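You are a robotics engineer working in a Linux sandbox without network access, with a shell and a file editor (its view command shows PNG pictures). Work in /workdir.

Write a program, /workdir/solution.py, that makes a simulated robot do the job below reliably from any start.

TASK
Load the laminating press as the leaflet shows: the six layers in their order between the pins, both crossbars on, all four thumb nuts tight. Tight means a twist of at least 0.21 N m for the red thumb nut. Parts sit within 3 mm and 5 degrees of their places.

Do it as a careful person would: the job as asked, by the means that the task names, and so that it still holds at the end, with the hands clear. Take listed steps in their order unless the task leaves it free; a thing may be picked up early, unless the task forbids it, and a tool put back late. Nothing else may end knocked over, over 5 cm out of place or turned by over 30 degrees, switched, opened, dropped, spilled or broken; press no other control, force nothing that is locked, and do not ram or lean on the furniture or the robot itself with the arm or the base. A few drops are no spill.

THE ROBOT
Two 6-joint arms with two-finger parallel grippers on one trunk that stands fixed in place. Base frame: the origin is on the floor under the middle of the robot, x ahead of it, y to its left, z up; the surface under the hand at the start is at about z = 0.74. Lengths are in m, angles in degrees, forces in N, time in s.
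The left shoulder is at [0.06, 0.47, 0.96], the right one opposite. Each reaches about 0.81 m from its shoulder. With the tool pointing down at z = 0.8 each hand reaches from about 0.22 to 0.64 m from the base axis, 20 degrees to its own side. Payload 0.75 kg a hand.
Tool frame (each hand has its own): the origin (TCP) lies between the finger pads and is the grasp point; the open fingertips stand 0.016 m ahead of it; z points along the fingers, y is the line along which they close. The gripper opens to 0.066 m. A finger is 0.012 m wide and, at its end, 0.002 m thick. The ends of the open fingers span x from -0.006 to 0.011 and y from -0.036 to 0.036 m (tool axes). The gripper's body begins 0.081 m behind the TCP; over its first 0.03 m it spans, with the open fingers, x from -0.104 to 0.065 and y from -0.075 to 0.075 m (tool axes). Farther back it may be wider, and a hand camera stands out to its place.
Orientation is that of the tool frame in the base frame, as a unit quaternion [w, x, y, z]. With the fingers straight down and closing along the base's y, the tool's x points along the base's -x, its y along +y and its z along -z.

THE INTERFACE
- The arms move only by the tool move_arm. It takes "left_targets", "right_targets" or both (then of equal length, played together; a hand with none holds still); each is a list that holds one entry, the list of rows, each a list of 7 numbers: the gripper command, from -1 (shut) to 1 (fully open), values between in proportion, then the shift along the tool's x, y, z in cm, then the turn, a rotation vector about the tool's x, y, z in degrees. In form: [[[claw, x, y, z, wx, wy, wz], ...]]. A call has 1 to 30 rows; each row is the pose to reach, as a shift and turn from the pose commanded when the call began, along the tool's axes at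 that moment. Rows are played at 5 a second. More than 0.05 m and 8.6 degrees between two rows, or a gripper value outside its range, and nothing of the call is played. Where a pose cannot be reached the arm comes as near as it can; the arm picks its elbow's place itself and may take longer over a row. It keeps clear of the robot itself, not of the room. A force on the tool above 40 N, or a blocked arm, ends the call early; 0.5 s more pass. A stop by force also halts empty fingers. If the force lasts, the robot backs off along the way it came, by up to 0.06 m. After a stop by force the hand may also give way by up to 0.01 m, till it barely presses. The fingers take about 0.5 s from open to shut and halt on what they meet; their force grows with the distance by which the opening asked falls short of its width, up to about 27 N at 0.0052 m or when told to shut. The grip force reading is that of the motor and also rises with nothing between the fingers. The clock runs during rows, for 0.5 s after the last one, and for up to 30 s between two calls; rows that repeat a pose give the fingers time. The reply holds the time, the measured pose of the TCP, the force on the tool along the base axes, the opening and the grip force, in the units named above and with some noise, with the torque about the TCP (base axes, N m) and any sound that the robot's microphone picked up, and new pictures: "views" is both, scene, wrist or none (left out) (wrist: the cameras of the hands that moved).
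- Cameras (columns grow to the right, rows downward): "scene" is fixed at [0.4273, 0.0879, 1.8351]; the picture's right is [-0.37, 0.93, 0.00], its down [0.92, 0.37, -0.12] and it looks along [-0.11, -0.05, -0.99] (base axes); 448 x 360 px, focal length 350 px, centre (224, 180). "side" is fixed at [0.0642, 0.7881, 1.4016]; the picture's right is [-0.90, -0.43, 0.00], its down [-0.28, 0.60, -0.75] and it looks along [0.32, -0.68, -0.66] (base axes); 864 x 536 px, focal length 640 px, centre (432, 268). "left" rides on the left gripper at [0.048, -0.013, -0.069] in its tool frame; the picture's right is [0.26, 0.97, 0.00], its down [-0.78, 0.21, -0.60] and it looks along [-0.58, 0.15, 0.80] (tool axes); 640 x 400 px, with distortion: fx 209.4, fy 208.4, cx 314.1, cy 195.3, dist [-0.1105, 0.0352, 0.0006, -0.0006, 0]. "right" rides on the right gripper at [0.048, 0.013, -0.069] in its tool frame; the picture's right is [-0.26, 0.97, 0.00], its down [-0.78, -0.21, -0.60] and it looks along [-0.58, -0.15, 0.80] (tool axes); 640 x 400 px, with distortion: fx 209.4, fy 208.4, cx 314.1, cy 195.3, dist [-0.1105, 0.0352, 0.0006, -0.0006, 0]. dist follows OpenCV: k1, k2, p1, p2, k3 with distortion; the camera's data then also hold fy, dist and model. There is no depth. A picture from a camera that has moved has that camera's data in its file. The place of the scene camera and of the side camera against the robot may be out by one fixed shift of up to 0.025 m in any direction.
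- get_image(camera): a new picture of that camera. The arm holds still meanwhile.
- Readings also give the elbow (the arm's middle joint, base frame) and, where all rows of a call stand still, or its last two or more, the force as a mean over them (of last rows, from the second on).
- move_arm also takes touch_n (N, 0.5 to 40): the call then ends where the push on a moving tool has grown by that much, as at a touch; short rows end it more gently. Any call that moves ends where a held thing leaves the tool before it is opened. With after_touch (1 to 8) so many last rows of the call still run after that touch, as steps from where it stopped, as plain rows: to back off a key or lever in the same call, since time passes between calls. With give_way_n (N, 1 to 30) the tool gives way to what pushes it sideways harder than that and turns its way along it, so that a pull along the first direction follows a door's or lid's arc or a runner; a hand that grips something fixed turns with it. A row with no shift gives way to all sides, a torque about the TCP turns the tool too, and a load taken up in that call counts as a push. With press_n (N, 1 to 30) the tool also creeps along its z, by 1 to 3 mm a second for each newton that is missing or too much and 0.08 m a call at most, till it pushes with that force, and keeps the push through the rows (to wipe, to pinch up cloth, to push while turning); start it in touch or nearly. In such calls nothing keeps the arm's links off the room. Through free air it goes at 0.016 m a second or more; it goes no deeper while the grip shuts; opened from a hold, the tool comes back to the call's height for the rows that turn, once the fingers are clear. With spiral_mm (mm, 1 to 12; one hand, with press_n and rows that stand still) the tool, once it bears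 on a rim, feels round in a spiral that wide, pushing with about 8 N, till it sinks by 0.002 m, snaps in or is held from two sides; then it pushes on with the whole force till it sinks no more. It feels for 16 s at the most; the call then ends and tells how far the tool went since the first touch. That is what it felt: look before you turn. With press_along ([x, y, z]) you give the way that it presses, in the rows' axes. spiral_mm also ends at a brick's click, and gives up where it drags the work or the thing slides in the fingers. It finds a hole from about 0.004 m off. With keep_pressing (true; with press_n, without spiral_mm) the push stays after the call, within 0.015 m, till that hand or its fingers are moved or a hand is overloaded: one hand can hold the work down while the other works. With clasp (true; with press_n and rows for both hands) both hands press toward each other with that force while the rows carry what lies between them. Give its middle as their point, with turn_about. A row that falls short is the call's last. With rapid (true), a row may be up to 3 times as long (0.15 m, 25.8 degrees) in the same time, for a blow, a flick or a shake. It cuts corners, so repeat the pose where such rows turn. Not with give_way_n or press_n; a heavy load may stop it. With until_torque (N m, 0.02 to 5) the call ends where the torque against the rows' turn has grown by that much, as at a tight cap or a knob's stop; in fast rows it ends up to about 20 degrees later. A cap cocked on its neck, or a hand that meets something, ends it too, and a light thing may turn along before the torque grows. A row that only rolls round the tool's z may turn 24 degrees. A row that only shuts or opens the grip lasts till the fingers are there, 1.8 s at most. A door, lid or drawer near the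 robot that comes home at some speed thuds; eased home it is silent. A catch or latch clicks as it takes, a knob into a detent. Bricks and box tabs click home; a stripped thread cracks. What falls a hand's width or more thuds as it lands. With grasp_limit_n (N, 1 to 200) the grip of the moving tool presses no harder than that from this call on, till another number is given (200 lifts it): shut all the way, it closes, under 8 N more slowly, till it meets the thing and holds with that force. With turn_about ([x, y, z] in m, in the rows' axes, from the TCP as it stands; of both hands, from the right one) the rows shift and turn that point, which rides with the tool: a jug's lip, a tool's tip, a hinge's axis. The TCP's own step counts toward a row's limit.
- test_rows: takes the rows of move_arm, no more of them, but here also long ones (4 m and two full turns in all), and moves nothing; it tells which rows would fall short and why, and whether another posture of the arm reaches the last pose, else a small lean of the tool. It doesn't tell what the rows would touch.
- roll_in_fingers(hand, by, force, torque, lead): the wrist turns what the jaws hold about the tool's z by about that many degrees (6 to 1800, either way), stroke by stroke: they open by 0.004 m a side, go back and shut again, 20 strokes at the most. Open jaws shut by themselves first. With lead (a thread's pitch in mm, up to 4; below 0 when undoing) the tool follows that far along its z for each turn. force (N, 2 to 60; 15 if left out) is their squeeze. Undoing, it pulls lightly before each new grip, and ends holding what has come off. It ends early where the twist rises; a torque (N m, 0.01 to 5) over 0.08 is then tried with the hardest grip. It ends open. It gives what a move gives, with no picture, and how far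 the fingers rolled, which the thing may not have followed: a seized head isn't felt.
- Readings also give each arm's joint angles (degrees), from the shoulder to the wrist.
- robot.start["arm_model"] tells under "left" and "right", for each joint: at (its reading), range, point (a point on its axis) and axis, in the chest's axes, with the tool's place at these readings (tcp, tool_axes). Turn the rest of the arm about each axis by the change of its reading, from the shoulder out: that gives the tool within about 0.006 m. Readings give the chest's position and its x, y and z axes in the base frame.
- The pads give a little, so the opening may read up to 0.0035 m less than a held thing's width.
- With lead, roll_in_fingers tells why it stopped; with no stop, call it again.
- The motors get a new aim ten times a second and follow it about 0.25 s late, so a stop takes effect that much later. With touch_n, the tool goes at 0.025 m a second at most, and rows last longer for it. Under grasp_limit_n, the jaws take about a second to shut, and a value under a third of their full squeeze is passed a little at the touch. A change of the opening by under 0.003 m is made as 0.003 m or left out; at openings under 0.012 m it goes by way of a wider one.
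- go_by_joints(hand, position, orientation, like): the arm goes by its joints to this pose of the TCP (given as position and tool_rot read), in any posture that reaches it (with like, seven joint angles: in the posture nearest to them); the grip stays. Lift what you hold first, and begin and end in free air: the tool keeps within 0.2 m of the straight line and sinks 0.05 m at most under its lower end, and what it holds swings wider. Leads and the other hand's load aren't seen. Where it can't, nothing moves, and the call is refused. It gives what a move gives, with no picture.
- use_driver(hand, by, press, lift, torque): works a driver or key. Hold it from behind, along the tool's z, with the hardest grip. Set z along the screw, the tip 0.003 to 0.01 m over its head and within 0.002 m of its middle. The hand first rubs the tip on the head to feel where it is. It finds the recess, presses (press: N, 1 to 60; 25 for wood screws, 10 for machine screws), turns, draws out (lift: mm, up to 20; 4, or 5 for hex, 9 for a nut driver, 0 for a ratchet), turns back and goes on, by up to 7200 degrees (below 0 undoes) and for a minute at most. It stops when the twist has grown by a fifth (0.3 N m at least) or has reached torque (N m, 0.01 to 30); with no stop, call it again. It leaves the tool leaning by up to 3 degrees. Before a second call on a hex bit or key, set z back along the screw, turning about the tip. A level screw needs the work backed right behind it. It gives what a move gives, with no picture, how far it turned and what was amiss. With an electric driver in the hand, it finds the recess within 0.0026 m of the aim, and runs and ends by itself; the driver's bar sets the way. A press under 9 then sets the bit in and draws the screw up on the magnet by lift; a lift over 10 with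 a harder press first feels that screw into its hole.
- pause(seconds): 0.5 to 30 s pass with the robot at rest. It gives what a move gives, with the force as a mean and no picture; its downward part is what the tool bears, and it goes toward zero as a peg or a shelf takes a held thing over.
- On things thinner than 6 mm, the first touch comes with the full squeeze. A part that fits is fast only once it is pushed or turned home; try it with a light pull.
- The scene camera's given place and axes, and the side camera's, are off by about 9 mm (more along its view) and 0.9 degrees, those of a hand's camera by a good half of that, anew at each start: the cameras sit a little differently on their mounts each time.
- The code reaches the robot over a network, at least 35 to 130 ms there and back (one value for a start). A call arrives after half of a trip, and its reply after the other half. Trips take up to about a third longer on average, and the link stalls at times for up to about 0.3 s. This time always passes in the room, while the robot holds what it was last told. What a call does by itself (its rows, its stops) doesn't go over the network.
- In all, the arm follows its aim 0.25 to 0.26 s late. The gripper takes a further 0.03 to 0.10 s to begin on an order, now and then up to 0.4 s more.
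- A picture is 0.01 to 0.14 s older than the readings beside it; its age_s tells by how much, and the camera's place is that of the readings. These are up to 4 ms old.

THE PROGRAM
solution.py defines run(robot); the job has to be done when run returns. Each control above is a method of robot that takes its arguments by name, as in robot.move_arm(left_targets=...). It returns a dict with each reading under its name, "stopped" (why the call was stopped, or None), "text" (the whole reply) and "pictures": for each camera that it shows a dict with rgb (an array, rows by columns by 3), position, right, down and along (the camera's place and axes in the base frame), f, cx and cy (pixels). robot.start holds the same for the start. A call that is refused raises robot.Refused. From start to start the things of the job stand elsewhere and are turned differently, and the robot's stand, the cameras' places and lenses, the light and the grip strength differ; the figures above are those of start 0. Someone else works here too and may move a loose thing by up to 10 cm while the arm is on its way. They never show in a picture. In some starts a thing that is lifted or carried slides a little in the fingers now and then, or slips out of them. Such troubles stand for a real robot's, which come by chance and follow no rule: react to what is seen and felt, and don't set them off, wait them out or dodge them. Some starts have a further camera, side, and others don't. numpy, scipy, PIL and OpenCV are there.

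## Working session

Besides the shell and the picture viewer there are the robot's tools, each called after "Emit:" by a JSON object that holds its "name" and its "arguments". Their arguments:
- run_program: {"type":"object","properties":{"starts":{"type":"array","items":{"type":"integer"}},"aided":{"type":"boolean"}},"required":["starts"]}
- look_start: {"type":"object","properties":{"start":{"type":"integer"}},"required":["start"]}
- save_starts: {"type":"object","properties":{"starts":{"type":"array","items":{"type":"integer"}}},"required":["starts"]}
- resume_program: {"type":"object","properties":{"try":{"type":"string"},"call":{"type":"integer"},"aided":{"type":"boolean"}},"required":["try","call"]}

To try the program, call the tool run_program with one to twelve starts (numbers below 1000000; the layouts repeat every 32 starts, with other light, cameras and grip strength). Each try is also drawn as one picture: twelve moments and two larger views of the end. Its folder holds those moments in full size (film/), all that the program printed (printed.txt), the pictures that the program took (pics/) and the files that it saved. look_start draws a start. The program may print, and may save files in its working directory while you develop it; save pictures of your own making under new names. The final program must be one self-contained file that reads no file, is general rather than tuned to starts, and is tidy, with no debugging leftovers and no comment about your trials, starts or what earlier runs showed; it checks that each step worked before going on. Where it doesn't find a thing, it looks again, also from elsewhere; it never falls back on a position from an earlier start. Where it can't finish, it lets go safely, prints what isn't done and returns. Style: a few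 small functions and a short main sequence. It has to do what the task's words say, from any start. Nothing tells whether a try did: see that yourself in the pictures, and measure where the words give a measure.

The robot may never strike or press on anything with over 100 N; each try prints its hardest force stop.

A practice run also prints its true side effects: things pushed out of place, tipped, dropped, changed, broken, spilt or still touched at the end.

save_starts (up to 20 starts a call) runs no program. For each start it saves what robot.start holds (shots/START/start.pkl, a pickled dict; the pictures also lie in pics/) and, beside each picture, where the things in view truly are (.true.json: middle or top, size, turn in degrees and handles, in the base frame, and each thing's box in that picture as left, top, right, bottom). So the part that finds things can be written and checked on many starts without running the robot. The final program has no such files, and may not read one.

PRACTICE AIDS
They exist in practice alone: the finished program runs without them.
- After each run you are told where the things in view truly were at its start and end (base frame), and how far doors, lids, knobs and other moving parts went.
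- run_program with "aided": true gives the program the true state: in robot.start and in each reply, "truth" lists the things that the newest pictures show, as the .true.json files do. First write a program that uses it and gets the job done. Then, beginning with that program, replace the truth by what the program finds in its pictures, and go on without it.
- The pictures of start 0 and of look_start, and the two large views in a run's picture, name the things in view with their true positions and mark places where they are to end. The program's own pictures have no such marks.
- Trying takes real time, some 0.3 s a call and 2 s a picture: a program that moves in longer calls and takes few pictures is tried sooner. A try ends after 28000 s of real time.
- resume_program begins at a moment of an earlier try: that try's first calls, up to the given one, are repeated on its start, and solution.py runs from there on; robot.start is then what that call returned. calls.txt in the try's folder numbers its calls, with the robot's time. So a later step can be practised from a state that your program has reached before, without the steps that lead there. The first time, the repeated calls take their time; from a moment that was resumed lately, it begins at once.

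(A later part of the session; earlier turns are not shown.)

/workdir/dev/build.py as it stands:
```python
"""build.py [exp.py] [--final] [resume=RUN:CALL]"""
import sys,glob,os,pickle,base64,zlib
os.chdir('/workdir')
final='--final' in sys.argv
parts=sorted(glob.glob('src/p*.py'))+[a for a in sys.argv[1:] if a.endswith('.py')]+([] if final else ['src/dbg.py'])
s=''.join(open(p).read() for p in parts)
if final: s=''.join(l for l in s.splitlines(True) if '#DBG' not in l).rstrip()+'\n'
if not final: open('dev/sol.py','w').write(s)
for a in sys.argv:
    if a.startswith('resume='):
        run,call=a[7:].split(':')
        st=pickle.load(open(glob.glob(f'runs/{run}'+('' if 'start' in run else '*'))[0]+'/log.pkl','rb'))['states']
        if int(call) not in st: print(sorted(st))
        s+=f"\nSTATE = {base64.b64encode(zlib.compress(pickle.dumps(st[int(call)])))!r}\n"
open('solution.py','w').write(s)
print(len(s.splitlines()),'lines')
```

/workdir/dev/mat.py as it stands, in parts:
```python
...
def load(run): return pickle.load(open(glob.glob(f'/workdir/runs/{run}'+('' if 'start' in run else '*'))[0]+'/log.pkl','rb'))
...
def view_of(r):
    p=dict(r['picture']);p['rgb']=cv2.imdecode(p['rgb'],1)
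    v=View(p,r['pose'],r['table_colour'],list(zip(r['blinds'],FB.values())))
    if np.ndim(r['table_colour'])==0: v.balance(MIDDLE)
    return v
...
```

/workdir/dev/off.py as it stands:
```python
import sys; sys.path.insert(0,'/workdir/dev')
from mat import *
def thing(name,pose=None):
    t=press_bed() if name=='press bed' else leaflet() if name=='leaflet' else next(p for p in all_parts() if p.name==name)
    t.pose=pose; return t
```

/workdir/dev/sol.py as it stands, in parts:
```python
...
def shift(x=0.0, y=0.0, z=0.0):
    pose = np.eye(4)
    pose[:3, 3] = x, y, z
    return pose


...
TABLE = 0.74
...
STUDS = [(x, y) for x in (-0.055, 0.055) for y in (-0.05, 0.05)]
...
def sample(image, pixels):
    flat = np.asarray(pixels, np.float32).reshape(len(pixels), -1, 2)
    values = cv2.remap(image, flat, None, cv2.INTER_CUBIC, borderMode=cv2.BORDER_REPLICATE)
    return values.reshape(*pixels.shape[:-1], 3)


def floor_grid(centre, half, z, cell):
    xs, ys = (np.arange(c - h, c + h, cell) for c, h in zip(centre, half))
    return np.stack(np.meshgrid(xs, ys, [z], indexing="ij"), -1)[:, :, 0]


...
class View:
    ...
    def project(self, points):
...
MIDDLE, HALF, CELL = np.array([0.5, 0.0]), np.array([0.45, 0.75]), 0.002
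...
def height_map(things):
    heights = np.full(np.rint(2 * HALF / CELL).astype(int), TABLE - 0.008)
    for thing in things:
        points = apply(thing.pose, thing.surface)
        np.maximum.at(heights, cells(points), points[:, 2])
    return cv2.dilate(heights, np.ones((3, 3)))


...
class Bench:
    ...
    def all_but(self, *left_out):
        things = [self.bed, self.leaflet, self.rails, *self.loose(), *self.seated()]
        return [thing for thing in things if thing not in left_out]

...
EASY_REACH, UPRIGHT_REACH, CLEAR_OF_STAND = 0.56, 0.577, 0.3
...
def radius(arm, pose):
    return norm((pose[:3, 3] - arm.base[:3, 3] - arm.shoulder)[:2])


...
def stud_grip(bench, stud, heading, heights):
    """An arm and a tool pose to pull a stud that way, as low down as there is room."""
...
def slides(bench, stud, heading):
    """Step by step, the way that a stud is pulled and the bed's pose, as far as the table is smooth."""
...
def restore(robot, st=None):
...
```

Emit:
{"name": "run_program", "arguments": {"starts": [1,4,6,7,9,11,13,14,17,20,22,28], "aided": true}}

```text
start 1: the program ran to its end; ended at 2211 s after 793 calls; force stops 0; side effects: none; picture: runs/040_start1/film.png
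truly, at the start (base frame, m): press bed middle [0.441, 0.056, 0.8], turned -178.0 degrees; cork pad middle [0.519, 0.265, 0.756], turned -105.0 degrees; green backing strip middle [0.361, -0.165, 0.755], turned -90.0 degrees; plywood core middle [0.47, 0.359, 0.76], turned -100.0 degrees; white laminate strip middle [0.364, 0.305, 0.755], turned -105.0 degrees; cork pad middle [0.526, -0.165, 0.756], turned -90.0 degrees; black caul middle [0.413, -0.161, 0.763], turned -90.0 degrees; beech crossbar middle [0.679, 0.166, 0.749], turned -87.0 degrees; beech crossbar middle [0.613, 0.15, 0.749], turned -93.0 degrees; red thumb nut middle [0.678, 0.363, 0.749], turned -63.0 degrees; red thumb nut middle [0.608, 0.343, 0.749], turned -104.0 degrees; red thumb nut middle [0.615, -0.077, 0.749], turned 126.0 degrees; red thumb nut middle [0.529, -0.305, 0.749], turned 89.0 degrees; batten rest middle [0.441, 0.285, 0.747], turned -105.0 degrees; batten rest middle [0.446, -0.165, 0.747], turned -90.0 degrees; leaflet middle [0.829, 0.173, 0.873], turned -92.0 degrees
truly, at the end (base frame, m): press bed middle [0.429, 0.037, 0.8], turned -180.0 degrees; cork pad middle [0.429, 0.037, 0.772], turned 0.0 degrees; green backing strip middle [0.612, -0.481, 0.741], turned -179.0 degrees; plywood core middle [0.47, 0.359, 0.76], turned -100.0 degrees; white laminate strip middle [0.364, 0.305, 0.755], turned -105.0 degrees; cork pad middle [0.526, -0.165, 0.756], turned -90.0 degrees; black caul middle [0.406, -0.364, 0.749], turned 150.0 degrees; beech crossbar middle [0.679, 0.166, 0.749], turned -87.0 degrees; beech crossbar middle [0.614, 0.149, 0.749], turned -93.0 degrees; red thumb nut middle [0.678, 0.363, 0.749], turned -63.0 degrees; red thumb nut middle [0.608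, 0.343, 0.749], turned -104.0 degrees; red thumb nut middle [0.615, -0.077, 0.749], turned 126.0 degrees; red thumb nut middle [0.529, -0.305, 0.749], turned 89.0 degrees
Stopped: the right arm was stopped on its way. Not loaded: green backing strip, plywood core, white laminate strip, cork pad, black caul, crossbar, crossbar, thumb nut, thumb nut, thumb nut, thumb nut. The thumb nuts are not all tight.

start 4: the program ran to its end; ended at 1927 s after 720 calls; force stops 0; side effects: none; picture: runs/040_start4/film.png
truly, at the start (base frame, m): press bed middle [0.356, -0.141, 0.8], turned 178.0 degrees; cork pad middle [0.422, 0.266, 0.756], turned -65.0 degrees; green backing strip middle [0.278, -0.366, 0.755], turned -93.0 degrees; plywood core middle [0.296, 0.025, 0.747], turned -7.0 degrees; white laminate strip middle [0.278, 0.198, 0.755], turned -65.0 degrees; cork pad middle [0.443, -0.375, 0.756], turned -93.0 degrees; black caul middle [0.258, -0.345, 0.765], turned -97.0 degrees; beech crossbar middle [0.546, 0.003, 0.749], turned -90.0 degrees; beech crossbar middle [0.536, -0.203, 0.749], turned -89.0 degrees; red thumb nut middle [0.554, 0.256, 0.749], turned -163.0 degrees; red thumb nut middle [0.462, 0.059, 0.749], turned -163.0 degrees; red thumb nut middle [0.637, -0.322, 0.749], turned 55.0 degrees; red thumb nut middle [0.587, -0.434, 0.749], turned -30.0 degrees; batten rest middle [0.35, 0.232, 0.747], turned -65.0 degrees; batten rest middle [0.363, -0.371, 0.747], turned -93.0 degrees; leaflet middle [0.681, -0.063, 0.873], turned -92.0 degrees
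truly, at the end (base frame, m): press bed middle [0.336, -0.007, 0.8], turned -176.0 degrees; cork pad middle [0.337, -0.007, 0.796], turned 4.0 degrees; green backing strip middle [0.337, -0.008, 0.776], turned -176.0 degrees; plywood core middle [0.336, -0.007, 0.784], turned 4.0 degrees; white laminate strip middle [0.336, -0.007, 0.793], turned 4.0 degrees; cork pad middle [0.336, -0.007, 0.772], turned -176.0 degrees; black caul middle [0.337, -0.007, 0.807], turned -176.0 degrees; beech crossbar middle [0.39, -0.003, 0.825], turned -86.0 degrees; beech crossbar middle [0.281, -0.011, 0.825], turned -86.0 degrees; red thumb nut middle [0.278, 0.039, 0.851], turned 20.0 degrees; red thumb nut middle [0.388, 0.046, 0.851], turned -114.0 degrees; red thumb nut middle [0.394, -0.053, 0.851], turned 148.0 degrees; red thumb nut middle [0.285, -0.061, 0.851], turned 99.0 degrees
The press is loaded and its four thumb nuts are tight.

start 6: the program ran to its end; ended at 1725 s after 658 calls; force stops 0; side effects: none; picture: runs/040_start6/film.png
truly, at the start (base frame, m): press bed middle [0.398, 0.039, 0.8], turned 174.0 degrees; cork pad middle [0.46, 0.269, 0.756], turned -91.0 degrees; green backing strip middle [0.314, -0.301, 0.755], turned -104.0 degrees; plywood core middle [0.321, 0.26, 0.763], turned 64.0 degrees; white laminate strip middle [0.3, 0.272, 0.755], turned -91.0 degrees; cork pad middle [0.475, -0.34, 0.756], turned -104.0 degrees; black caul middle [0.338, -0.343, 0.765], turned 93.0 degrees; beech crossbar middle [0.58, 0.098, 0.749], turned -95.0 degrees; beech crossbar middle [0.509, -0.135, 0.749], turned -89.0 degrees; red thumb nut middle [0.595, 0.328, 0.749], turned -97.0 degrees; red thumb nut middle [0.555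, 0.255, 0.749], turned -11.0 degrees; red thumb nut middle [0.563, -0.148, 0.749], turned -171.0 degrees; red thumb nut middle [0.676, -0.259, 0.749], turned 73.0 degrees; batten rest middle [0.397, -0.321, 0.747], turned -104.0 degrees; batten rest middle [0.38, 0.271, 0.747], turned -91.0 degrees
truly, at the end (base frame, m): press bed middle [0.376, -0.001, 0.8], turned -173.0 degrees; cork pad middle [0.376, -0.001, 0.796], turned 7.0 degrees; green backing strip middle [0.376, -0.001, 0.776], turned -173.0 degrees; plywood core middle [0.376, -0.001, 0.784], turned -173.0 degrees; white laminate strip middle [0.376, -0.001, 0.793], turned 7.0 degrees; cork pad middle [0.376, -0.001, 0.772], turned -173.0 degrees; black caul middle [0.377, -0.001, 0.807], turned 7.0 degrees; beech crossbar middle [0.431, 0.005, 0.825], turned -82.0 degrees; beech crossbar middle [0.321, -0.008, 0.825], turned 98.0 degrees; red thumb nut middle [0.425, 0.055, 0.851], turned -38.0 degrees; red thumb nut middle [0.315, 0.042, 0.851], turned 164.0 degrees; red thumb nut middle [0.327, -0.057, 0.851], turned 50.0 degrees; red thumb nut middle [0.437, -0.044, 0.851], turned -144.0 degrees
The press is loaded and its four thumb nuts are tight.

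start 7: the program ran to its end; ended at 2759 s after 1044 calls; force stops 0; side effects: none; picture: runs/040_start7/film.png
truly, at the start (base frame, m): press bed middle [0.399, -0.076, 0.8], turned 177.0 degrees; cork pad middle [0.474, 0.305, 0.756], turned -95.0 degrees; green backing strip middle [0.303, -0.283, 0.755], turned -90.0 degrees; plywood core middle [0.278, 0.18, 0.757], turned 77.0 degrees; white laminate strip middle [0.315, 0.319, 0.761], turned -95.0 degrees; cork pad middle [0.468, -0.284, 0.756], turned -90.0 degrees; black caul middle [0.318, -0.285, 0.765], turned -135.0 degrees; beech crossbar middle [0.605, 0.027, 0.749], turned -81.0 degrees; beech crossbar middle [0.574, -0.146, 0.749], turned 94.0 degrees; red thumb nut middle [0.584, 0.265, 0.749], turned -142.0 degrees; red thumb nut middle [0.515, 0.16, 0.749], turned -90.0 degrees; red thumb nut middle [0.655, -0.217, 0.749], turned 72.0 degrees; red thumb nut middle [0.679, -0.308, 0.749], turned 167.0 degrees; batten rest middle [0.394, 0.312, 0.747], turned -95.0 degrees; batten rest middle [0.388, -0.284, 0.747], turned -90.0 degrees; leaflet middle [0.745, 0.036, 0.873], turned -90.0 degrees
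truly, at the end (base frame, m): press bed middle [0.378, 0.003, 0.8], turned -180.0 degrees; cork pad middle [0.378, 0.003, 0.772], turned 0.0 degrees; green backing strip middle [0.378, 0.003, 0.776], turned 180.0 degrees; plywood core middle [0.378, 0.003, 0.784], turned -180.0 degrees; white laminate strip middle [0.378, 0.004, 0.793], turned 0.0 degrees; cork pad middle [0.378, 0.003, 0.796], turned 180.0 degrees; black caul middle [0.378, 0.004, 0.807], turned -180.0 degrees; beech crossbar middle [0.432, 0.004, 0.825], turned 91.0 degrees; beech crossbar middle [0.323, 0.002, 0.825], turned -89.0 degrees; red thumb nut middle [0.433, 0.053, 0.851], turned -88.0 degrees; red thumb nut middle [0.323, 0.053, 0.851], turned 41.0 degrees; red thumb nut middle [0.433, -0.047, 0.851], turned -168.0 degrees; red thumb nut middle [0.323, -0.047, 0.851], turned -122.0 degrees
The press is loaded and its four thumb nuts are tight.

start 9: the program ran to its end; ended at 1648 s after 633 calls; force stops 0; side effects: none; picture: runs/040_start9/film.png
truly, at the start (base frame, m): press bed middle [0.4, 0.124, 0.8], turned -93.0 degrees; cork pad middle [0.499, 0.434, 0.756], turned -90.0 degrees; green backing strip middle [0.32, -0.231, 0.755], turned -68.0 degrees; plywood core middle [0.402, 0.457, 0.762], turned 79.0 degrees; white laminate strip middle [0.339, 0.433, 0.755], turned -90.0 degrees; cork pad middle [0.473, -0.171, 0.756], turned -68.0 degrees; black caul middle [0.361, -0.204, 0.764], turned 108.0 degrees; beech crossbar middle [0.587, 0.163, 0.749], turned -87.0 degrees; beech crossbar middle [0.531, 0.058, 0.749], turned -94.0 degrees; red thumb nut middle [0.685, 0.305, 0.749], turned -50.0 degrees; red thumb nut middle [0.571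, 0.306, 0.749], turned -69.0 degrees; red thumb nut middle [0.593, -0.003, 0.749], turned -122.0 degrees; red thumb nut middle [0.594, -0.089, 0.749], turned 101.0 degrees; batten rest middle [0.399, -0.2, 0.747], turned -68.0 degrees; batten rest middle [0.419, 0.433, 0.747], turned -90.0 degrees
truly, at the end (base frame, m): press bed middle [0.33, 0.02, 0.8], turned -95.0 degrees; cork pad middle [0.33, 0.02, 0.772], turned -95.0 degrees; green backing strip middle [0.329, 0.02, 0.776], turned -95.0 degrees; plywood core middle [0.33, 0.02, 0.784], turned -95.0 degrees; white laminate strip middle [0.33, 0.02, 0.793], turned -95.0 degrees; cork pad middle [0.33, 0.02, 0.796], turned -95.0 degrees; black caul middle [0.33, 0.021, 0.807], turned 85.0 degrees; beech crossbar middle [0.335, 0.075, 0.825], turned 176.0 degrees; beech crossbar middle [0.325, -0.034, 0.825], turned -4.0 degrees; red thumb nut middle [0.384, 0.071, 0.851], turned 154.0 degrees; red thumb nut middle [0.285, 0.079, 0.851], turned 54.0 degrees; red thumb nut middle [0.375, -0.039, 0.851], turned -139.0 degrees; red thumb nut middle [0.275, -0.031, 0.851], turned 157.0 degrees
The press is loaded and its four thumb nuts are tight.

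start 11: the program ran to its end; ended at 1257 s after 480 calls; force stops 0; side effects: none; picture: runs/040_start11/film.png
truly, at the start (base frame, m): press bed middle [0.437, 0.001, 0.8], turned -104.0 degrees; cork pad middle [0.471, 0.274, 0.756], turned -90.0 degrees; green backing strip middle [0.314, -0.301, 0.755], turned -100.0 degrees; plywood core middle [0.311, 0.358, 0.763], turned 101.0 degrees; white laminate strip middle [0.311, 0.273, 0.755], turned -90.0 degrees; cork pad middle [0.477, -0.329, 0.756], turned -100.0 degrees; black caul middle [0.309, -0.355, 0.765], turned -134.0 degrees; beech crossbar middle [0.603, 0.072, 0.749], turned -87.0 degrees; beech crossbar middle [0.597, -0.086, 0.749], turned -92.0 degrees; red thumb nut middle [0.615, 0.259, 0.749], turned -97.0 degrees; red thumb nut middle [0.615, 0.181, 0.749], turned -80.0 degrees; red thumb nut middle [0.594, -0.234, 0.749], turned -76.0 degrees; red thumb nut middle [0.594, -0.384, 0.749], turned 126.0 degrees; batten rest middle [0.391, 0.273, 0.747], turned -90.0 degrees; batten rest middle [0.398, -0.315, 0.747], turned -100.0 degrees
truly, at the end (base frame, m): press bed middle [0.342, -0.017, 0.8], turned -105.0 degrees; cork pad middle [0.342, -0.016, 0.796], turned -105.0 degrees; green backing strip middle [0.342, -0.016, 0.776], turned -105.0 degrees; plywood core middle [0.342, -0.016, 0.784], turned 75.0 degrees; white laminate strip middle [0.343, -0.016, 0.793], turned -105.0 degrees; cork pad middle [0.342, -0.017, 0.772], turned -105.0 degrees; black caul middle [0.342, -0.017, 0.807], turned -105.0 degrees; beech crossbar middle [0.357, 0.037, 0.825], turned -15.0 degrees; beech crossbar middle [0.329, -0.069, 0.825], turned -15.0 degrees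; red thumb nut middle [0.308, 0.049, 0.851], turned 38.0 degrees; red thumb nut middle [0.404, 0.023, 0.851], turned 134.0 degrees; red thumb nut middle [0.376, -0.083, 0.851], turned -148.0 degrees; red thumb nut middle [0.279, -0.057, 0.851], turned -18.0 degrees
The press is loaded and its four thumb nuts are tight.

start 13: the program ran to its end; ended at 1707 s after 665 calls; force stops 1, the hardest at 40 N; side effects: none; picture: runs/040_start13/film.png
truly, at the start (base frame, m): press bed middle [0.408, -0.024, 0.8], turned -95.0 degrees; cork pad middle [0.426, 0.256, 0.756], turned -91.0 degrees; green backing strip middle [0.269, -0.29, 0.755], turned -102.0 degrees; plywood core middle [0.244, -0.001, 0.747], turned 88.0 degrees; white laminate strip middle [0.266, 0.257, 0.755], turned -91.0 degrees; cork pad middle [0.43, -0.325, 0.756], turned -102.0 degrees; black caul middle [0.288, -0.326, 0.765], turned -106.0 degrees; beech crossbar middle [0.576, -0.016, 0.749], turned -91.0 degrees; beech crossbar middle [0.527, -0.123, 0.749], turned -93.0 degrees; red thumb nut middle [0.621, 0.26, 0.749], turned 95.0 degrees; red thumb nut middle [0.558, 0.161, 0.749], turned -102.0 degrees; red thumb nut middle [0.517, -0.25, 0.749], turned -86.0 degrees; red thumb nut middle [0.551, -0.342, 0.749], turned 108.0 degrees; batten rest middle [0.352, -0.308, 0.747], turned -102.0 degrees; batten rest middle [0.346, 0.256, 0.747], turned -91.0 degrees; leaflet middle [0.731, -0.093, 0.873], turned -84.0 degrees
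truly, at the end (base frame, m): press bed middle [0.297, -0.041, 0.8], turned -106.0 degrees; cork pad middle [0.298, -0.041, 0.796], turned -106.0 degrees; green backing strip middle [0.298, -0.041, 0.776], turned -106.0 degrees; plywood core middle [0.298, -0.041, 0.784], turned 74.0 degrees; white laminate strip middle [0.298, -0.04, 0.793], turned -106.0 degrees; cork pad middle [0.298, -0.041, 0.772], turned -106.0 degrees; black caul middle [0.298, -0.04, 0.807], turned -107.0 degrees; beech crossbar middle [0.314, 0.012, 0.825], turned 164.0 degrees; beech crossbar middle [0.283, -0.094, 0.825], turned -17.0 degrees; red thumb nut middle [0.361, -0.002, 0.851], turned 131.0 degrees; red thumb nut middle [0.265, 0.026, 0.851], turned -158.0 degrees; red thumb nut middle [0.33, -0.108, 0.851], turned -150.0 degrees; red thumb nut middle [0.234, -0.08, 0.851], turned -73.0 degrees
The press is loaded and its four thumb nuts are tight.

start 14: the program ran to its end; ended at 2014 s after 762 calls; force stops 0; side effects: none; picture: runs/040_start14/film.png
truly, at the start (base frame, m): press bed middle [0.401, -0.012, 0.8], turned -173.0 degrees; cork pad middle [0.47, 0.271, 0.756], turned -97.0 degrees; green backing strip middle [0.312, -0.24, 0.755], turned -90.0 degrees; plywood core middle [0.341, 0.373, 0.763], turned -19.0 degrees; white laminate strip middle [0.312, 0.292, 0.755], turned -97.0 degrees; cork pad middle [0.477, -0.241, 0.756], turned -90.0 degrees; black caul middle [0.349, -0.231, 0.765], turned 62.0 degrees; beech crossbar middle [0.575, 0.14, 0.749], turned -90.0 degrees; beech crossbar middle [0.582, -0.041, 0.749], turned -92.0 degrees; red thumb nut middle [0.694, 0.411, 0.749], turned -13.0 degrees; red thumb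 nut middle [0.576, 0.291, 0.749], turned 103.0 degrees; red thumb nut middle [0.57, -0.182, 0.749], turned -66.0 degrees; red thumb nut middle [0.631, -0.24, 0.749], turned -111.0 degrees; batten rest middle [0.391, 0.281, 0.747], turned -97.0 degrees; batten rest middle [0.397, -0.241, 0.747], turned -90.0 degrees; leaflet middle [0.747, 0.031, 0.873], turned -101.0 degrees
truly, at the end (base frame, m): press bed middle [0.377, -0.006, 0.8], turned 177.0 degrees; cork pad middle [0.378, -0.006, 0.772], turned -3.0 degrees; green backing strip middle [0.377, -0.006, 0.776], turned 177.0 degrees; plywood core middle [0.377, -0.006, 0.784], turned -3.0 degrees; white laminate strip middle [0.377, -0.006, 0.793], turned -4.0 degrees; cork pad middle [0.378, -0.006, 0.796], turned 176.0 degrees; black caul middle [0.377, -0.006, 0.807], turned -3.0 degrees; beech crossbar middle [0.323, -0.004, 0.825], turned -93.0 degrees; beech crossbar middle [0.431, -0.009, 0.825], turned -93.0 degrees; red thumb nut middle [0.435, 0.041, 0.851], turned -149.0 degrees; red thumb nut middle [0.325, 0.047, 0.851], turned -123.0 degrees; red thumb nut middle [0.319, -0.052, 0.851], turned 129.0 degrees; red thumb nut middle [0.429, -0.059, 0.851], turned -158.0 degrees
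The press is loaded and its four thumb nuts are tight.

start 17: the program ran to its end; ended at 1267 s after 474 calls; force stops 0; side effects: none; picture: runs/040_start17/film.png
truly, at the start (base frame, m): press bed middle [0.392, 0.024, 0.8], turned 85.0 degrees; cork pad middle [0.417, 0.286, 0.756], turned -93.0 degrees; green backing strip middle [0.272, -0.244, 0.763], turned -90.0 degrees; plywood core middle [0.256, 0.338, 0.763], turned 103.0 degrees; white laminate strip middle [0.258, 0.293, 0.755], turned -93.0 degrees; cork pad middle [0.437, -0.244, 0.756], turned -90.0 degrees; black caul middle [0.316, -0.335, 0.761], turned 94.0 degrees; beech crossbar middle [0.543, 0.149, 0.749], turned -78.0 degrees; beech crossbar middle [0.555, -0.017, 0.749], turned -106.0 degrees; red thumb nut middle [0.614, 0.313, 0.749], turned 137.0 degrees; red thumb nut middle [0.539, 0.309, 0.749], turned -105.0 degrees; red thumb nut middle [0.512, -0.153, 0.749], turned -106.0 degrees; red thumb nut middle [0.652, -0.255, 0.749], turned -90.0 degrees; batten rest middle [0.357, -0.243, 0.747], turned -90.0 degrees; batten rest middle [0.337, 0.289, 0.747], turned -93.0 degrees
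truly, at the end (base frame, m): press bed middle [0.361, 0.002, 0.8], turned 85.0 degrees; cork pad middle [0.361, 0.002, 0.772], turned -94.0 degrees; green backing strip middle [0.361, 0.002, 0.776], turned -94.0 degrees; plywood core middle [0.36, 0.003, 0.784], turned 86.0 degrees; white laminate strip middle [0.36, 0.002, 0.793], turned -95.0 degrees; cork pad middle [0.361, 0.002, 0.796], turned -95.0 degrees; black caul middle [0.36, 0.002, 0.807], turned 86.0 degrees; beech crossbar middle [0.365, 0.057, 0.825], turned -5.0 degrees; beech crossbar middle [0.357, -0.052, 0.825], turned -4.0 degrees; red thumb nut middle [0.415, 0.053, 0.851], turned 169.0 degrees; red thumb nut middle [0.315, 0.061, 0.851], turned 1.0 degrees; red thumb nut middle [0.307, -0.049, 0.851], turned 119.0 degrees; red thumb nut middle [0.406, -0.057, 0.851], turned 20.0 degrees
The press is loaded and its four thumb nuts are tight.

start 20: the program ran to its end; ended at 1268 s after 490 calls; force stops 0; side effects: none; picture: runs/040_start20/film.png
truly, at the start (base frame, m): press bed middle [0.445, 0.08, 0.8], turned -91.0 degrees; cork pad middle [0.469, 0.367, 0.756], turned -96.0 degrees; green backing strip middle [0.315, -0.236, 0.755], turned -91.0 degrees; plywood core middle [0.308, 0.09, 0.747], turned 80.0 degrees; white laminate strip middle [0.31, 0.382, 0.755], turned -96.0 degrees; cork pad middle [0.48, -0.238, 0.756], turned -91.0 degrees; black caul middle [0.373, -0.263, 0.764], turned -110.0 degrees; beech crossbar middle [0.58, 0.124, 0.749], turned -80.0 degrees; beech crossbar middle [0.57, -0.034, 0.749], turned -106.0 degrees; red thumb nut middle [0.677, 0.224, 0.749], turned -109.0 degrees; red thumb nut middle [0.592, 0.288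, 0.749], turned -57.0 degrees; red thumb nut middle [0.559, -0.153, 0.749], turned -151.0 degrees; red thumb nut middle [0.556, -0.223, 0.749], turned 72.0 degrees; batten rest middle [0.4, -0.237, 0.747], turned -91.0 degrees; batten rest middle [0.39, 0.374, 0.747], turned -96.0 degrees
truly, at the end (base frame, m): press bed middle [0.371, 0.011, 0.8], turned -92.0 degrees; cork pad middle [0.371, 0.011, 0.772], turned -92.0 degrees; green backing strip middle [0.372, 0.011, 0.776], turned -93.0 degrees; plywood core middle [0.371, 0.011, 0.784], turned 87.0 degrees; white laminate strip middle [0.37, 0.012, 0.793], turned -92.0 degrees; cork pad middle [0.371, 0.011, 0.796], turned -93.0 degrees; black caul middle [0.371, 0.011, 0.807], turned -93.0 degrees; beech crossbar middle [0.374, 0.066, 0.825], turned 177.0 degrees; beech crossbar middle [0.368, -0.044, 0.825], turned 178.0 degrees; red thumb nut middle [0.423, 0.064, 0.851], turned 138.0 degrees; red thumb nut middle [0.323, 0.068, 0.851], turned 70.0 degrees; red thumb nut middle [0.419, -0.046, 0.851], turned 150.0 degrees; red thumb nut middle [0.319, -0.042, 0.851], turned -61.0 degrees
The press is loaded and its four thumb nuts are tight.

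start 22: the program ran to its end; ended at 1337 s after 508 calls; force stops 0; side effects: none; picture: runs/040_start22/film.png
truly, at the start (base frame, m): press bed middle [0.355, 0.113, 0.8], turned -120.0 degrees; cork pad middle [0.416, 0.416, 0.756], turned -87.0 degrees; green backing strip middle [0.271, -0.227, 0.755], turned -69.0 degrees; plywood core middle [0.322, 0.433, 0.761], turned -77.0 degrees; white laminate strip middle [0.257, 0.407, 0.755], turned -87.0 degrees; cork pad middle [0.425, -0.168, 0.756], turned -69.0 degrees; black caul middle [0.3, -0.226, 0.765], turned -137.0 degrees; beech crossbar middle [0.532, 0.175, 0.749], turned -81.0 degrees; beech crossbar middle [0.535, 0.003, 0.749], turned -89.0 degrees; red thumb nut middle [0.509, 0.401, 0.749], turned -66.0 degrees; red thumb nut middle [0.52, 0.327, 0.749], turned -73.0 degrees; red thumb nut middle [0.629, -0.115, 0.749], turned 159.0 degrees; red thumb nut middle [0.561, -0.299, 0.749], turned 104.0 degrees; batten rest middle [0.35, -0.196, 0.747], turned -69.0 degrees; batten rest middle [0.336, 0.412, 0.747], turned -87.0 degrees; leaflet middle [0.673, 0.19, 0.873], turned -91.0 degrees
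truly, at the end (base frame, m): press bed middle [0.281, 0.035, 0.8], turned -101.0 degrees; cork pad middle [0.28, 0.034, 0.772], turned -101.0 degrees; green backing strip middle [0.281, 0.035, 0.776], turned 78.0 degrees; plywood core middle [0.281, 0.035, 0.784], turned -101.0 degrees; white laminate strip middle [0.28, 0.035, 0.793], turned -101.0 degrees; cork pad middle [0.281, 0.034, 0.796], turned -101.0 degrees; black caul middle [0.281, 0.034, 0.807], turned 79.0 degrees; beech crossbar middle [0.291, 0.088, 0.825], turned -11.0 degrees; beech crossbar middle [0.27, -0.02, 0.825], turned -11.0 degrees; red thumb nut middle [0.242, 0.098, 0.851], turned 31.0 degrees; red thumb nut middle [0.34, 0.079, 0.851], turned -35.0 degrees; red thumb nut middle [0.319, -0.029, 0.851], turned -23.0 degrees; red thumb nut middle [0.221, -0.01, 0.851], turned -64.0 degrees
The press is loaded and its four thumb nuts are tight.

start 28: the program ran to its end; ended at 1712 s after 643 calls; force stops 0; side effects: none; picture: runs/040_start28/film.png
truly, at the start (base frame, m): press bed middle [0.387, -0.061, 0.8], turned 172.0 degrees; cork pad middle [0.483, 0.203, 0.756], turned -89.0 degrees; green backing strip middle [0.318, -0.34, 0.755], turned -93.0 degrees; plywood core middle [0.344, 0.2, 0.763], turned 35.0 degrees; white laminate strip middle [0.323, 0.199, 0.755], turned -89.0 degrees; cork pad middle [0.483, -0.348, 0.756], turned -93.0 degrees; black caul middle [0.326, -0.285, 0.765], turned 75.0 degrees; beech crossbar middle [0.575, 0.043, 0.749], turned -101.0 degrees; beech crossbar middle [0.586, -0.173, 0.749], turned -87.0 degrees; red thumb nut middle [0.64, 0.194, 0.749], turned 59.0 degrees; red thumb nut middle [0.586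, 0.158, 0.749], turned -89.0 degrees; red thumb nut middle [0.568, -0.373, 0.749], turned -47.0 degrees; red thumb nut middle [0.679, -0.436, 0.749], turned -176.0 degrees; batten rest middle [0.403, 0.201, 0.747], turned -89.0 degrees; batten rest middle [0.403, -0.344, 0.747], turned -93.0 degrees
truly, at the end (base frame, m): press bed middle [0.359, 0.019, 0.8], turned 164.0 degrees; cork pad middle [0.359, 0.018, 0.796], turned -16.0 degrees; green backing strip middle [0.36, 0.018, 0.776], turned 164.0 degrees; plywood core middle [0.36, 0.019, 0.784], turned -16.0 degrees; white laminate strip middle [0.36, 0.018, 0.793], turned -16.0 degrees; cork pad middle [0.36, 0.019, 0.772], turned 164.0 degrees; black caul middle [0.359, 0.018, 0.807], turned -16.0 degrees; beech crossbar middle [0.413, 0.005, 0.825], turned -106.0 degrees; beech crossbar middle [0.307, 0.033, 0.825], turned -105.0 degrees; red thumb nut middle [0.426, 0.052, 0.851], turned -81.0 degrees; red thumb nut middle [0.32, 0.082, 0.851], turned 129.0 degrees; red thumb nut middle [0.293, -0.015, 0.851], turned 153.0 degrees; red thumb nut middle [0.399, -0.044, 0.851], turned 148.0 degrees
The press is loaded and its four thumb nuts are tight.
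```

```bash
cd /workdir; cp -r src dev/src_040; grep -c DROPPED runs/040_start*/trace.txt | tr '\n' ' '; echo; grep -E "DROPPED|FALLEN|TROUBLE|SLIDE|ASIDE|TEXT|PLAN|DRAGGED" runs/040_start1/trace.txt | cut -c1-220 | head -70
```

```text
runs/040_start1/trace.txt:1 runs/040_start11/trace.txt:2 runs/040_start13/trace.txt:3 runs/040_start14/trace.txt:2 runs/040_start17/trace.txt:1 runs/040_start20/trace.txt:1 runs/040_start22/trace.txt:1 runs/040_start28/trace.txt:3 runs/040_start4/trace.txt:4 runs/040_start6/trace.txt:6 runs/040_start7/trace.txt:5 runs/040_start9/trace.txt:3 
56 v21: PLAN cork pad left 0.506 0.564 None
58 v22: ASIDE cork pad left <0.5400 0.4860 0.7450 y120.0 t0.0> 2.81 <-0.0366 0.0000 0.0070 y-0.0 t0.0>
74 v24: PLAN cork pad left 0.503 0.564 0 <-0.0030 0.0000 0.0090 y-0.0 t0.0> None
84 v26:   TEXT move_arm heard: thud
85 v26: DROPPED cork pad <0.4561 0.1029 0.8996 y175.6 t0.4> [35.59 36.83 129.09]
86 v26: TROUBLE the left arm was stopped on its way
101 v32: FALLEN cork pad <0.4770 0.1690 0.7590 y3.0 t0.0> 0.99 <0.4788 0.1676 0.7456 y2.2 t0.0> [0.0001 -0. 1.00] [([0.497, 0.16, 0.742], 2.0, 0)]
101 v32: PLAN cork pad left 0.539 0.563 None
111 v37: FALLEN cork pad <0.4788 0.1676 0.7456 y2.2 t0.0> 0.988 <0.4786 0.1675 0.7452 y2.2 t0.0> [0.0001 -0.0001 1.00] [([0.497, 0.16, 0.742], 2.0, 0)]
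111 v37: ASIDE cork pad left <0.5380 0.4840 0.7450 y120.0 t0.0>
111 v37: ASIDE cork pad right <0.5820 -0.3280 0.7450 y60.0 t0.0>
128 v39: DRAGGED left [-0.009 -0.0156 0.] <0.4216 0.0652 0.7705 y2.5 t0.0> <0.4138 0.0521 0.7705 y1.8 t0.0> -0.0131
139 v44: FALLEN cork pad <0.4740 0.1690 0.7590 y3.0 t0.0> 0.943 <0.4788 0.1676 0.7457 y2.2 t0.0> [0.0001 0.0001 1.00] [([0.497, 0.16, 0.742], 2.0, 0)]
139 v44: PLAN cork pad left 0.539 0.568 None
149 v49: FALLEN cork pad <0.4788 0.1676 0.7457 y2.2 t0.0> 0.942 <0.4784 0.1676 0.7454 y2.1 t0.0> [0. 0.0001 1.00] [([0.497, 0.16, 0.742], 2.0, 0)]
149 v49: ASIDE cork pad left <0.5380 0.4840 0.7450 y120.0 t0.0> 11.5 <0.0860 0.0009 0.0066 y-179.5 t7.8>
166 v51: PLAN cork pad left 0.499 0.568 0 <-0.0030 0.0000 0.0090 y-0.0 t0.0> None
207 v59: DRAGGED left [-0.003 -0.0052 0.] <0.4136 0.0518 0.7704 y1.9 t0.1> <0.4111 0.0454 0.7705 y0.2 t0.0> 1.22
210 v60: PLAN green backing strip right 0.422 0.623 None
212 v61: ASIDE green backing strip right <0.4020 -0.3640 0.7420 y150.0 t0.0>
212 v61: ASIDE green backing strip left <0.4020 0.5060 0.7420 y30.0 t0.0>
214 v62: ASIDE black caul right <0.4020 -0.3640 0.7580 y150.0 t0.0> 0 <0.0030 0.0000 0.0060 y180.0 t0.0>
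232 v65: PLAN green backing strip right 0.422 0.623 None
234 v66: ASIDE green backing strip right <0.5780 -0.3320 0.7420 y60.0 t0.0> 0 <0.0030 0.0000 0.0100 y180.0 t0.0>
250 v68: PLAN green backing strip right 0.547 0.623 None
252 v69: ASIDE green backing strip right <0.5800 -0.3320 0.7420 y60.0 t0.0> 0 <0.0030 0.0000 0.0118 y180.0 t0.0>
268 v71: PLAN green backing strip right 0.547 0.623 None
270 v72: ASIDE green backing strip right <0.5800 -0.3320 0.7420 y60.0 t0.0> 0 <0.0030 0.0000 0.0117 y180.0 t0.0>
286 v74: PLAN green backing strip right 0.547 0.623 None
288 v75: ASIDE green backing strip right <0.5800 -0.3320 0.7420 y60.0 t0.0> 0 <0.0030 0.0000 0.0118 y180.0 t0.0>
294 v76: TROUBLE the fingers missed the green backing strip
312 v82: FALLEN green backing strip <0.5820 -0.3290 0.7560 y60.0 t0.0> 1.03 <0.5844 -0.3345 0.7419 y-120.4 t0.0> [0. 0.0002 1.00] [([0.604, -0.343, 0.741], -120.0, 0)]
312 v82: PLAN green backing strip right 0.551 0.623 None
322 v87: FALLEN green backing strip <0.5844 -0.3345 0.7419 y-120.4 t0.0> 1.03 <0.5843 -0.3346 0.7420 y-120.4 t0.0> [-0. 0.0001 1.00] [([0.604, -0.343, 0.741], -120.0, 0)]
322 v87: ASIDE green backing strip right <0.5880 -0.4820 0.7420 y0.0 t0.0> 0 <-0.0030 0.0000 0.0120 y-0.0 t0.0>
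339 v89: PLAN green backing strip right 0.54 0.623 None
341 v90: ASIDE green backing strip right <0.5880 -0.4820 0.7420 y0.0 t0.0> 0 <0.0030 0.0000 0.0118 y180.0 t0.0>
357 v92: PLAN green backing strip right 0.54 0.623 None
359 v93: ASIDE green backing strip right <0.5880 -0.4820 0.7420 y0.0 t0.0> 0 <0.0030 0.0000 0.0120 y180.0 t0.0>
375 v95: PLAN green backing strip right 0.539 0.623 None
377 v96: ASIDE green backing strip right <0.5880 -0.4820 0.7420 y0.0 t0.0> 0 <0.0030 0.0000 0.0118 y180.0 t0.0>
393 v98: PLAN green backing strip right 0.539 0.623 None
395 v99: ASIDE green backing strip right <0.5880 -0.4820 0.7420 y0.0 t0.0> 0 <0.0030 0.0000 0.0118 y180.0 t0.0>
403 v100:   TEXT move_arm heard: thud | stopped in row 9 (right hand): the held thing left the tool; the commanded pose is now the measured one
403 v100: TROUBLE the right arm was stopped on its way
419 v106: FALLEN green backing strip <0.5880 -0.4730 0.7560 y0.0 t0.0> 1.03 <0.5887 -0.4785 0.7413 y0.5 t0.0> [-0.0001 -0.0001 1.00] [([0.609, -0.487, 0.741], -179.0, 0)]
419 v106: PLAN green backing strip right 0.541 0.623 None
431 v111: FALLEN green backing strip <0.5887 -0.4785 0.7413 y0.5 t0.0> 1.03 <0.5888 -0.4785 0.7419 y0.5 t0.0> [-0. -0. 1.00] [([0.609, -0.487, 0.741], -179.0, 0)]
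431 v111: ASIDE green backing strip right <0.5888 -0.4785 0.7419 y0.5 t0.0> 0 <0.0030 0.0000 0.0120 y180.0 t0.0>
448 v113: PLAN green backing strip right 0.54 0.623 None
450 v114: ASIDE green backing strip right <0.5880 -0.4791 0.7422 y0.2 t0.3> 0 <0.0030 0.0000 0.0118 y180.0 t0.0>
466 v116: PLAN green backing strip right 0.542 0.623 None
468 v117: ASIDE green backing strip right <0.5891 -0.4785 0.7418 y-0.0 t0.3> 0 <0.0030 0.0000 0.0120 y180.0 t0.0>
484 v119: PLAN green backing strip right 0.539 0.623 None
486 v120: ASIDE green backing strip right <0.5871 -0.4790 0.7423 y0.2 t0.2> 0 <0.0030 0.0000 0.0117 y180.0 t0.0>
502 v122: PLAN green backing strip right 0.538 0.623 None
504 v123: ASIDE green backing strip right <0.5862 -0.4796 0.7423 y0.1 t0.2> 0 <0.0030 0.0000 0.0117 y180.0 t0.0>
518 v124: TROUBLE the green backing strip cannot be brought to the press
523 v126: PLAN green backing strip right 0.538 0.622 None
525 v127: ASIDE green backing strip right <0.5861 -0.4812 0.7421 y0.2 t0.1> 0 <0.0030 0.0000 0.0119 y180.0 t0.0>
541 v129: PLAN green backing strip right 0.54 0.622 None
543 v130: ASIDE green backing strip right <0.5885 -0.4816 0.7424 y-0.0 t0.1> 0 <0.0030 0.0000 0.0116 y180.0 t0.0>
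559 v132: PLAN green backing strip right 0.54 0.622 None
561 v133: ASIDE green backing strip right <0.5881 -0.4820 0.7423 y-0.2 t0.2> 0 <0.0030 0.0000 0.0117 y180.0 t0.0>
577 v135: PLAN green backing strip right 0.539 0.622 None
579 v136: ASIDE green backing strip right <0.5870 -0.4822 0.7419 y-0.1 t0.1> 0 <0.0030 0.0000 0.0120 y180.0 t0.0>
595 v138: PLAN green backing strip right 0.541 0.622 None
597 v139: ASIDE green backing strip right <0.5884 -0.4822 0.7420 y-0.1 t0.2> 0 <0.0030 0.0000 0.0120 y180.0 t0.0>
611 v140: TROUBLE the green backing strip cannot be brought to the press
616 v142: PLAN green backing strip right 0.54 0.623 None
```

```bash
cd /workdir && grep -v candidate runs/040_start13/trace.txt | grep -B7 -A2 -E "TEXT.*force" | cut -c1-230; cat runs/040_start*/trace.txt | grep TROUBLE | cut -d' ' -f4- | sort | uniq -c | sort -rn
```

```text
137 v42: TROUBLE the plywood core is not where it was
141 v43: scene bed <0.4146 -0.0308 0.7716 y85.9 t0.0> 0.341 0.877
141 v43: scene plywood core <0.2520 -0.0140 0.7690 y87.0 t0.0> 0.777
152 v48: FALLEN plywood core <0.2520 -0.0140 0.7690 y87.0 t0.0> 0.906 <0.2512 -0.0093 0.7539 y88.2 t2.9> [0.0001 -0.0511 1.00] [([0.244, -0.001, 0.747], 88.0, 0)]
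152 v48: PLAN plywood core right 0.504 0.566 3 <0.0030 -0.0014 0.0007 y180.0 t12.0> None
157 v49:   near [0.48 -0.54 0.0646 2.08 -0.0336 -0.0985] 1 [([0.244, -0.001, 0.747], 88.0, 0)]
168 v49:   at [-1.49 -1.57 -7.22 0.24 -0.68 0.57]
169 v49:   TEXT move_arm stops so far: 1, the hardest at 40 N | stopped in row 1 (right hand): the force on the tool passed its limit at 40 N (the readings are from after the stop); the commanded pose is now the measured one
170 v49:   TEXT move_arm stops so far: 1, the hardest at 40 N
171 v49:   TEXT move_arm stops so far: 1, the hardest at 40 N
     27 the right arm was stopped on its way
     13 the left arm was stopped on its way
      2 the thumb nut is not where it was
      2 the green backing strip cannot be brought to the press
      1 the plywood core is not where it was
      1 the green backing strip is not where it was
      1 the fingers missed the green backing strip
      1 the fingers missed the cork pad
      1 the crossbar is not where it was
      1 the black caul is not where it was
```

```bash
cd /workdir && python3 dev/build.py && cat > dev/t.py <<'EOF'
import sys; sys.path.insert(0,'/workdir/dev')
from off import *
import sol
L=load('040_start1');b=restore(None,L['states'][250]);arm=b.arms[1];seat=shift(z=.007)
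def cost_of(pose):
    for_both = sum(max(EASY_REACH, radius(each, pose)) for each in b.arms) / 2
    return max(EASY_REACH, radius(arm, pose @ seat)) + for_both
H=height_map(b.all_but())
for stud in STUDS:
    out=[]
    for h in range(0,360,15):
        a,tool=stud_grip(b,stud,h,H)
        if a: 
            s=list(slides(b,stud,h));out.append(f"{h}{a.side[0]}:{len(s)}"+(f"/{1000*max(cost_of(b.bed.pose)-cost_of(p) for w,p in s):.0f}" if s else ''))
    print(stud,round(min(radius(a,b.bed.pose@shift(*stud)) for a in b.arms),3),' '.join(out))
im=np.zeros(b.smooth.shape+(3,),np.uint8);im[b.smooth]=(200,200,200);im[H>TABLE]//=2;im[H>TABLE,2]=255
V=[v for v in L['views'] if 'dist' not in v['picture'] and v['call']<250][-1];v=view_of(V)
top=np.uint8(np.clip(sample(v.rgb,v.project(floor_grid(MIDDLE,HALF,TABLE,CELL))),0,255))[...,::-1]
cv2.imwrite('pics/a.png',np.hstack([im[::-1,::-1],top[::-1,::-1]]))
EOF
python3 dev/t.py
```

```text
1735 lines
(-0.055, -0.05) 0.55 0r:2/-7 15r:2/-8 30r:14/-9 45r:14/-9 60r:14/-8 75r:2/-7 90r:2/-5 105r:1/-3 120r:0 135r:0 150r:0 165r:0 180r:0 195r:0 210r:0 225r:0 240r:0 255r:0 270r:0 285r:0 300r:0 315r:1/-1 330r:1/-3 345r:3/-5
(-0.055, 0.05) 0.497 0l:2/-4 15l:1/-4 30l:1/-4 45l:1/-4 60l:1/-3 75l:1/-3 90l:0 105l:0 120l:0 135l:0 150l:0 165l:0 180l:0 195l:0 210l:0 225l:0 240l:0 255l:0 270l:0 285l:0 300l:0 315l:0 330l:1/-3 345l:1/-4
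(0.055, -0.05) 0.619 
(0.055, 0.05) 0.574 0l:14/-7 15l:1/-8 30l:1/-9 45l:14/-9 60l:2/-8 75l:4/-7 90l:6/-6 105l:1/-4 120l:0 135l:0 150l:0 165l:0 180l:0 195l:0 210l:0 225l:0 240l:0 255l:0 270l:0 285l:1/3 300l:1/1 315l:1/-1 330l:1/-3 345l:2/-5
```

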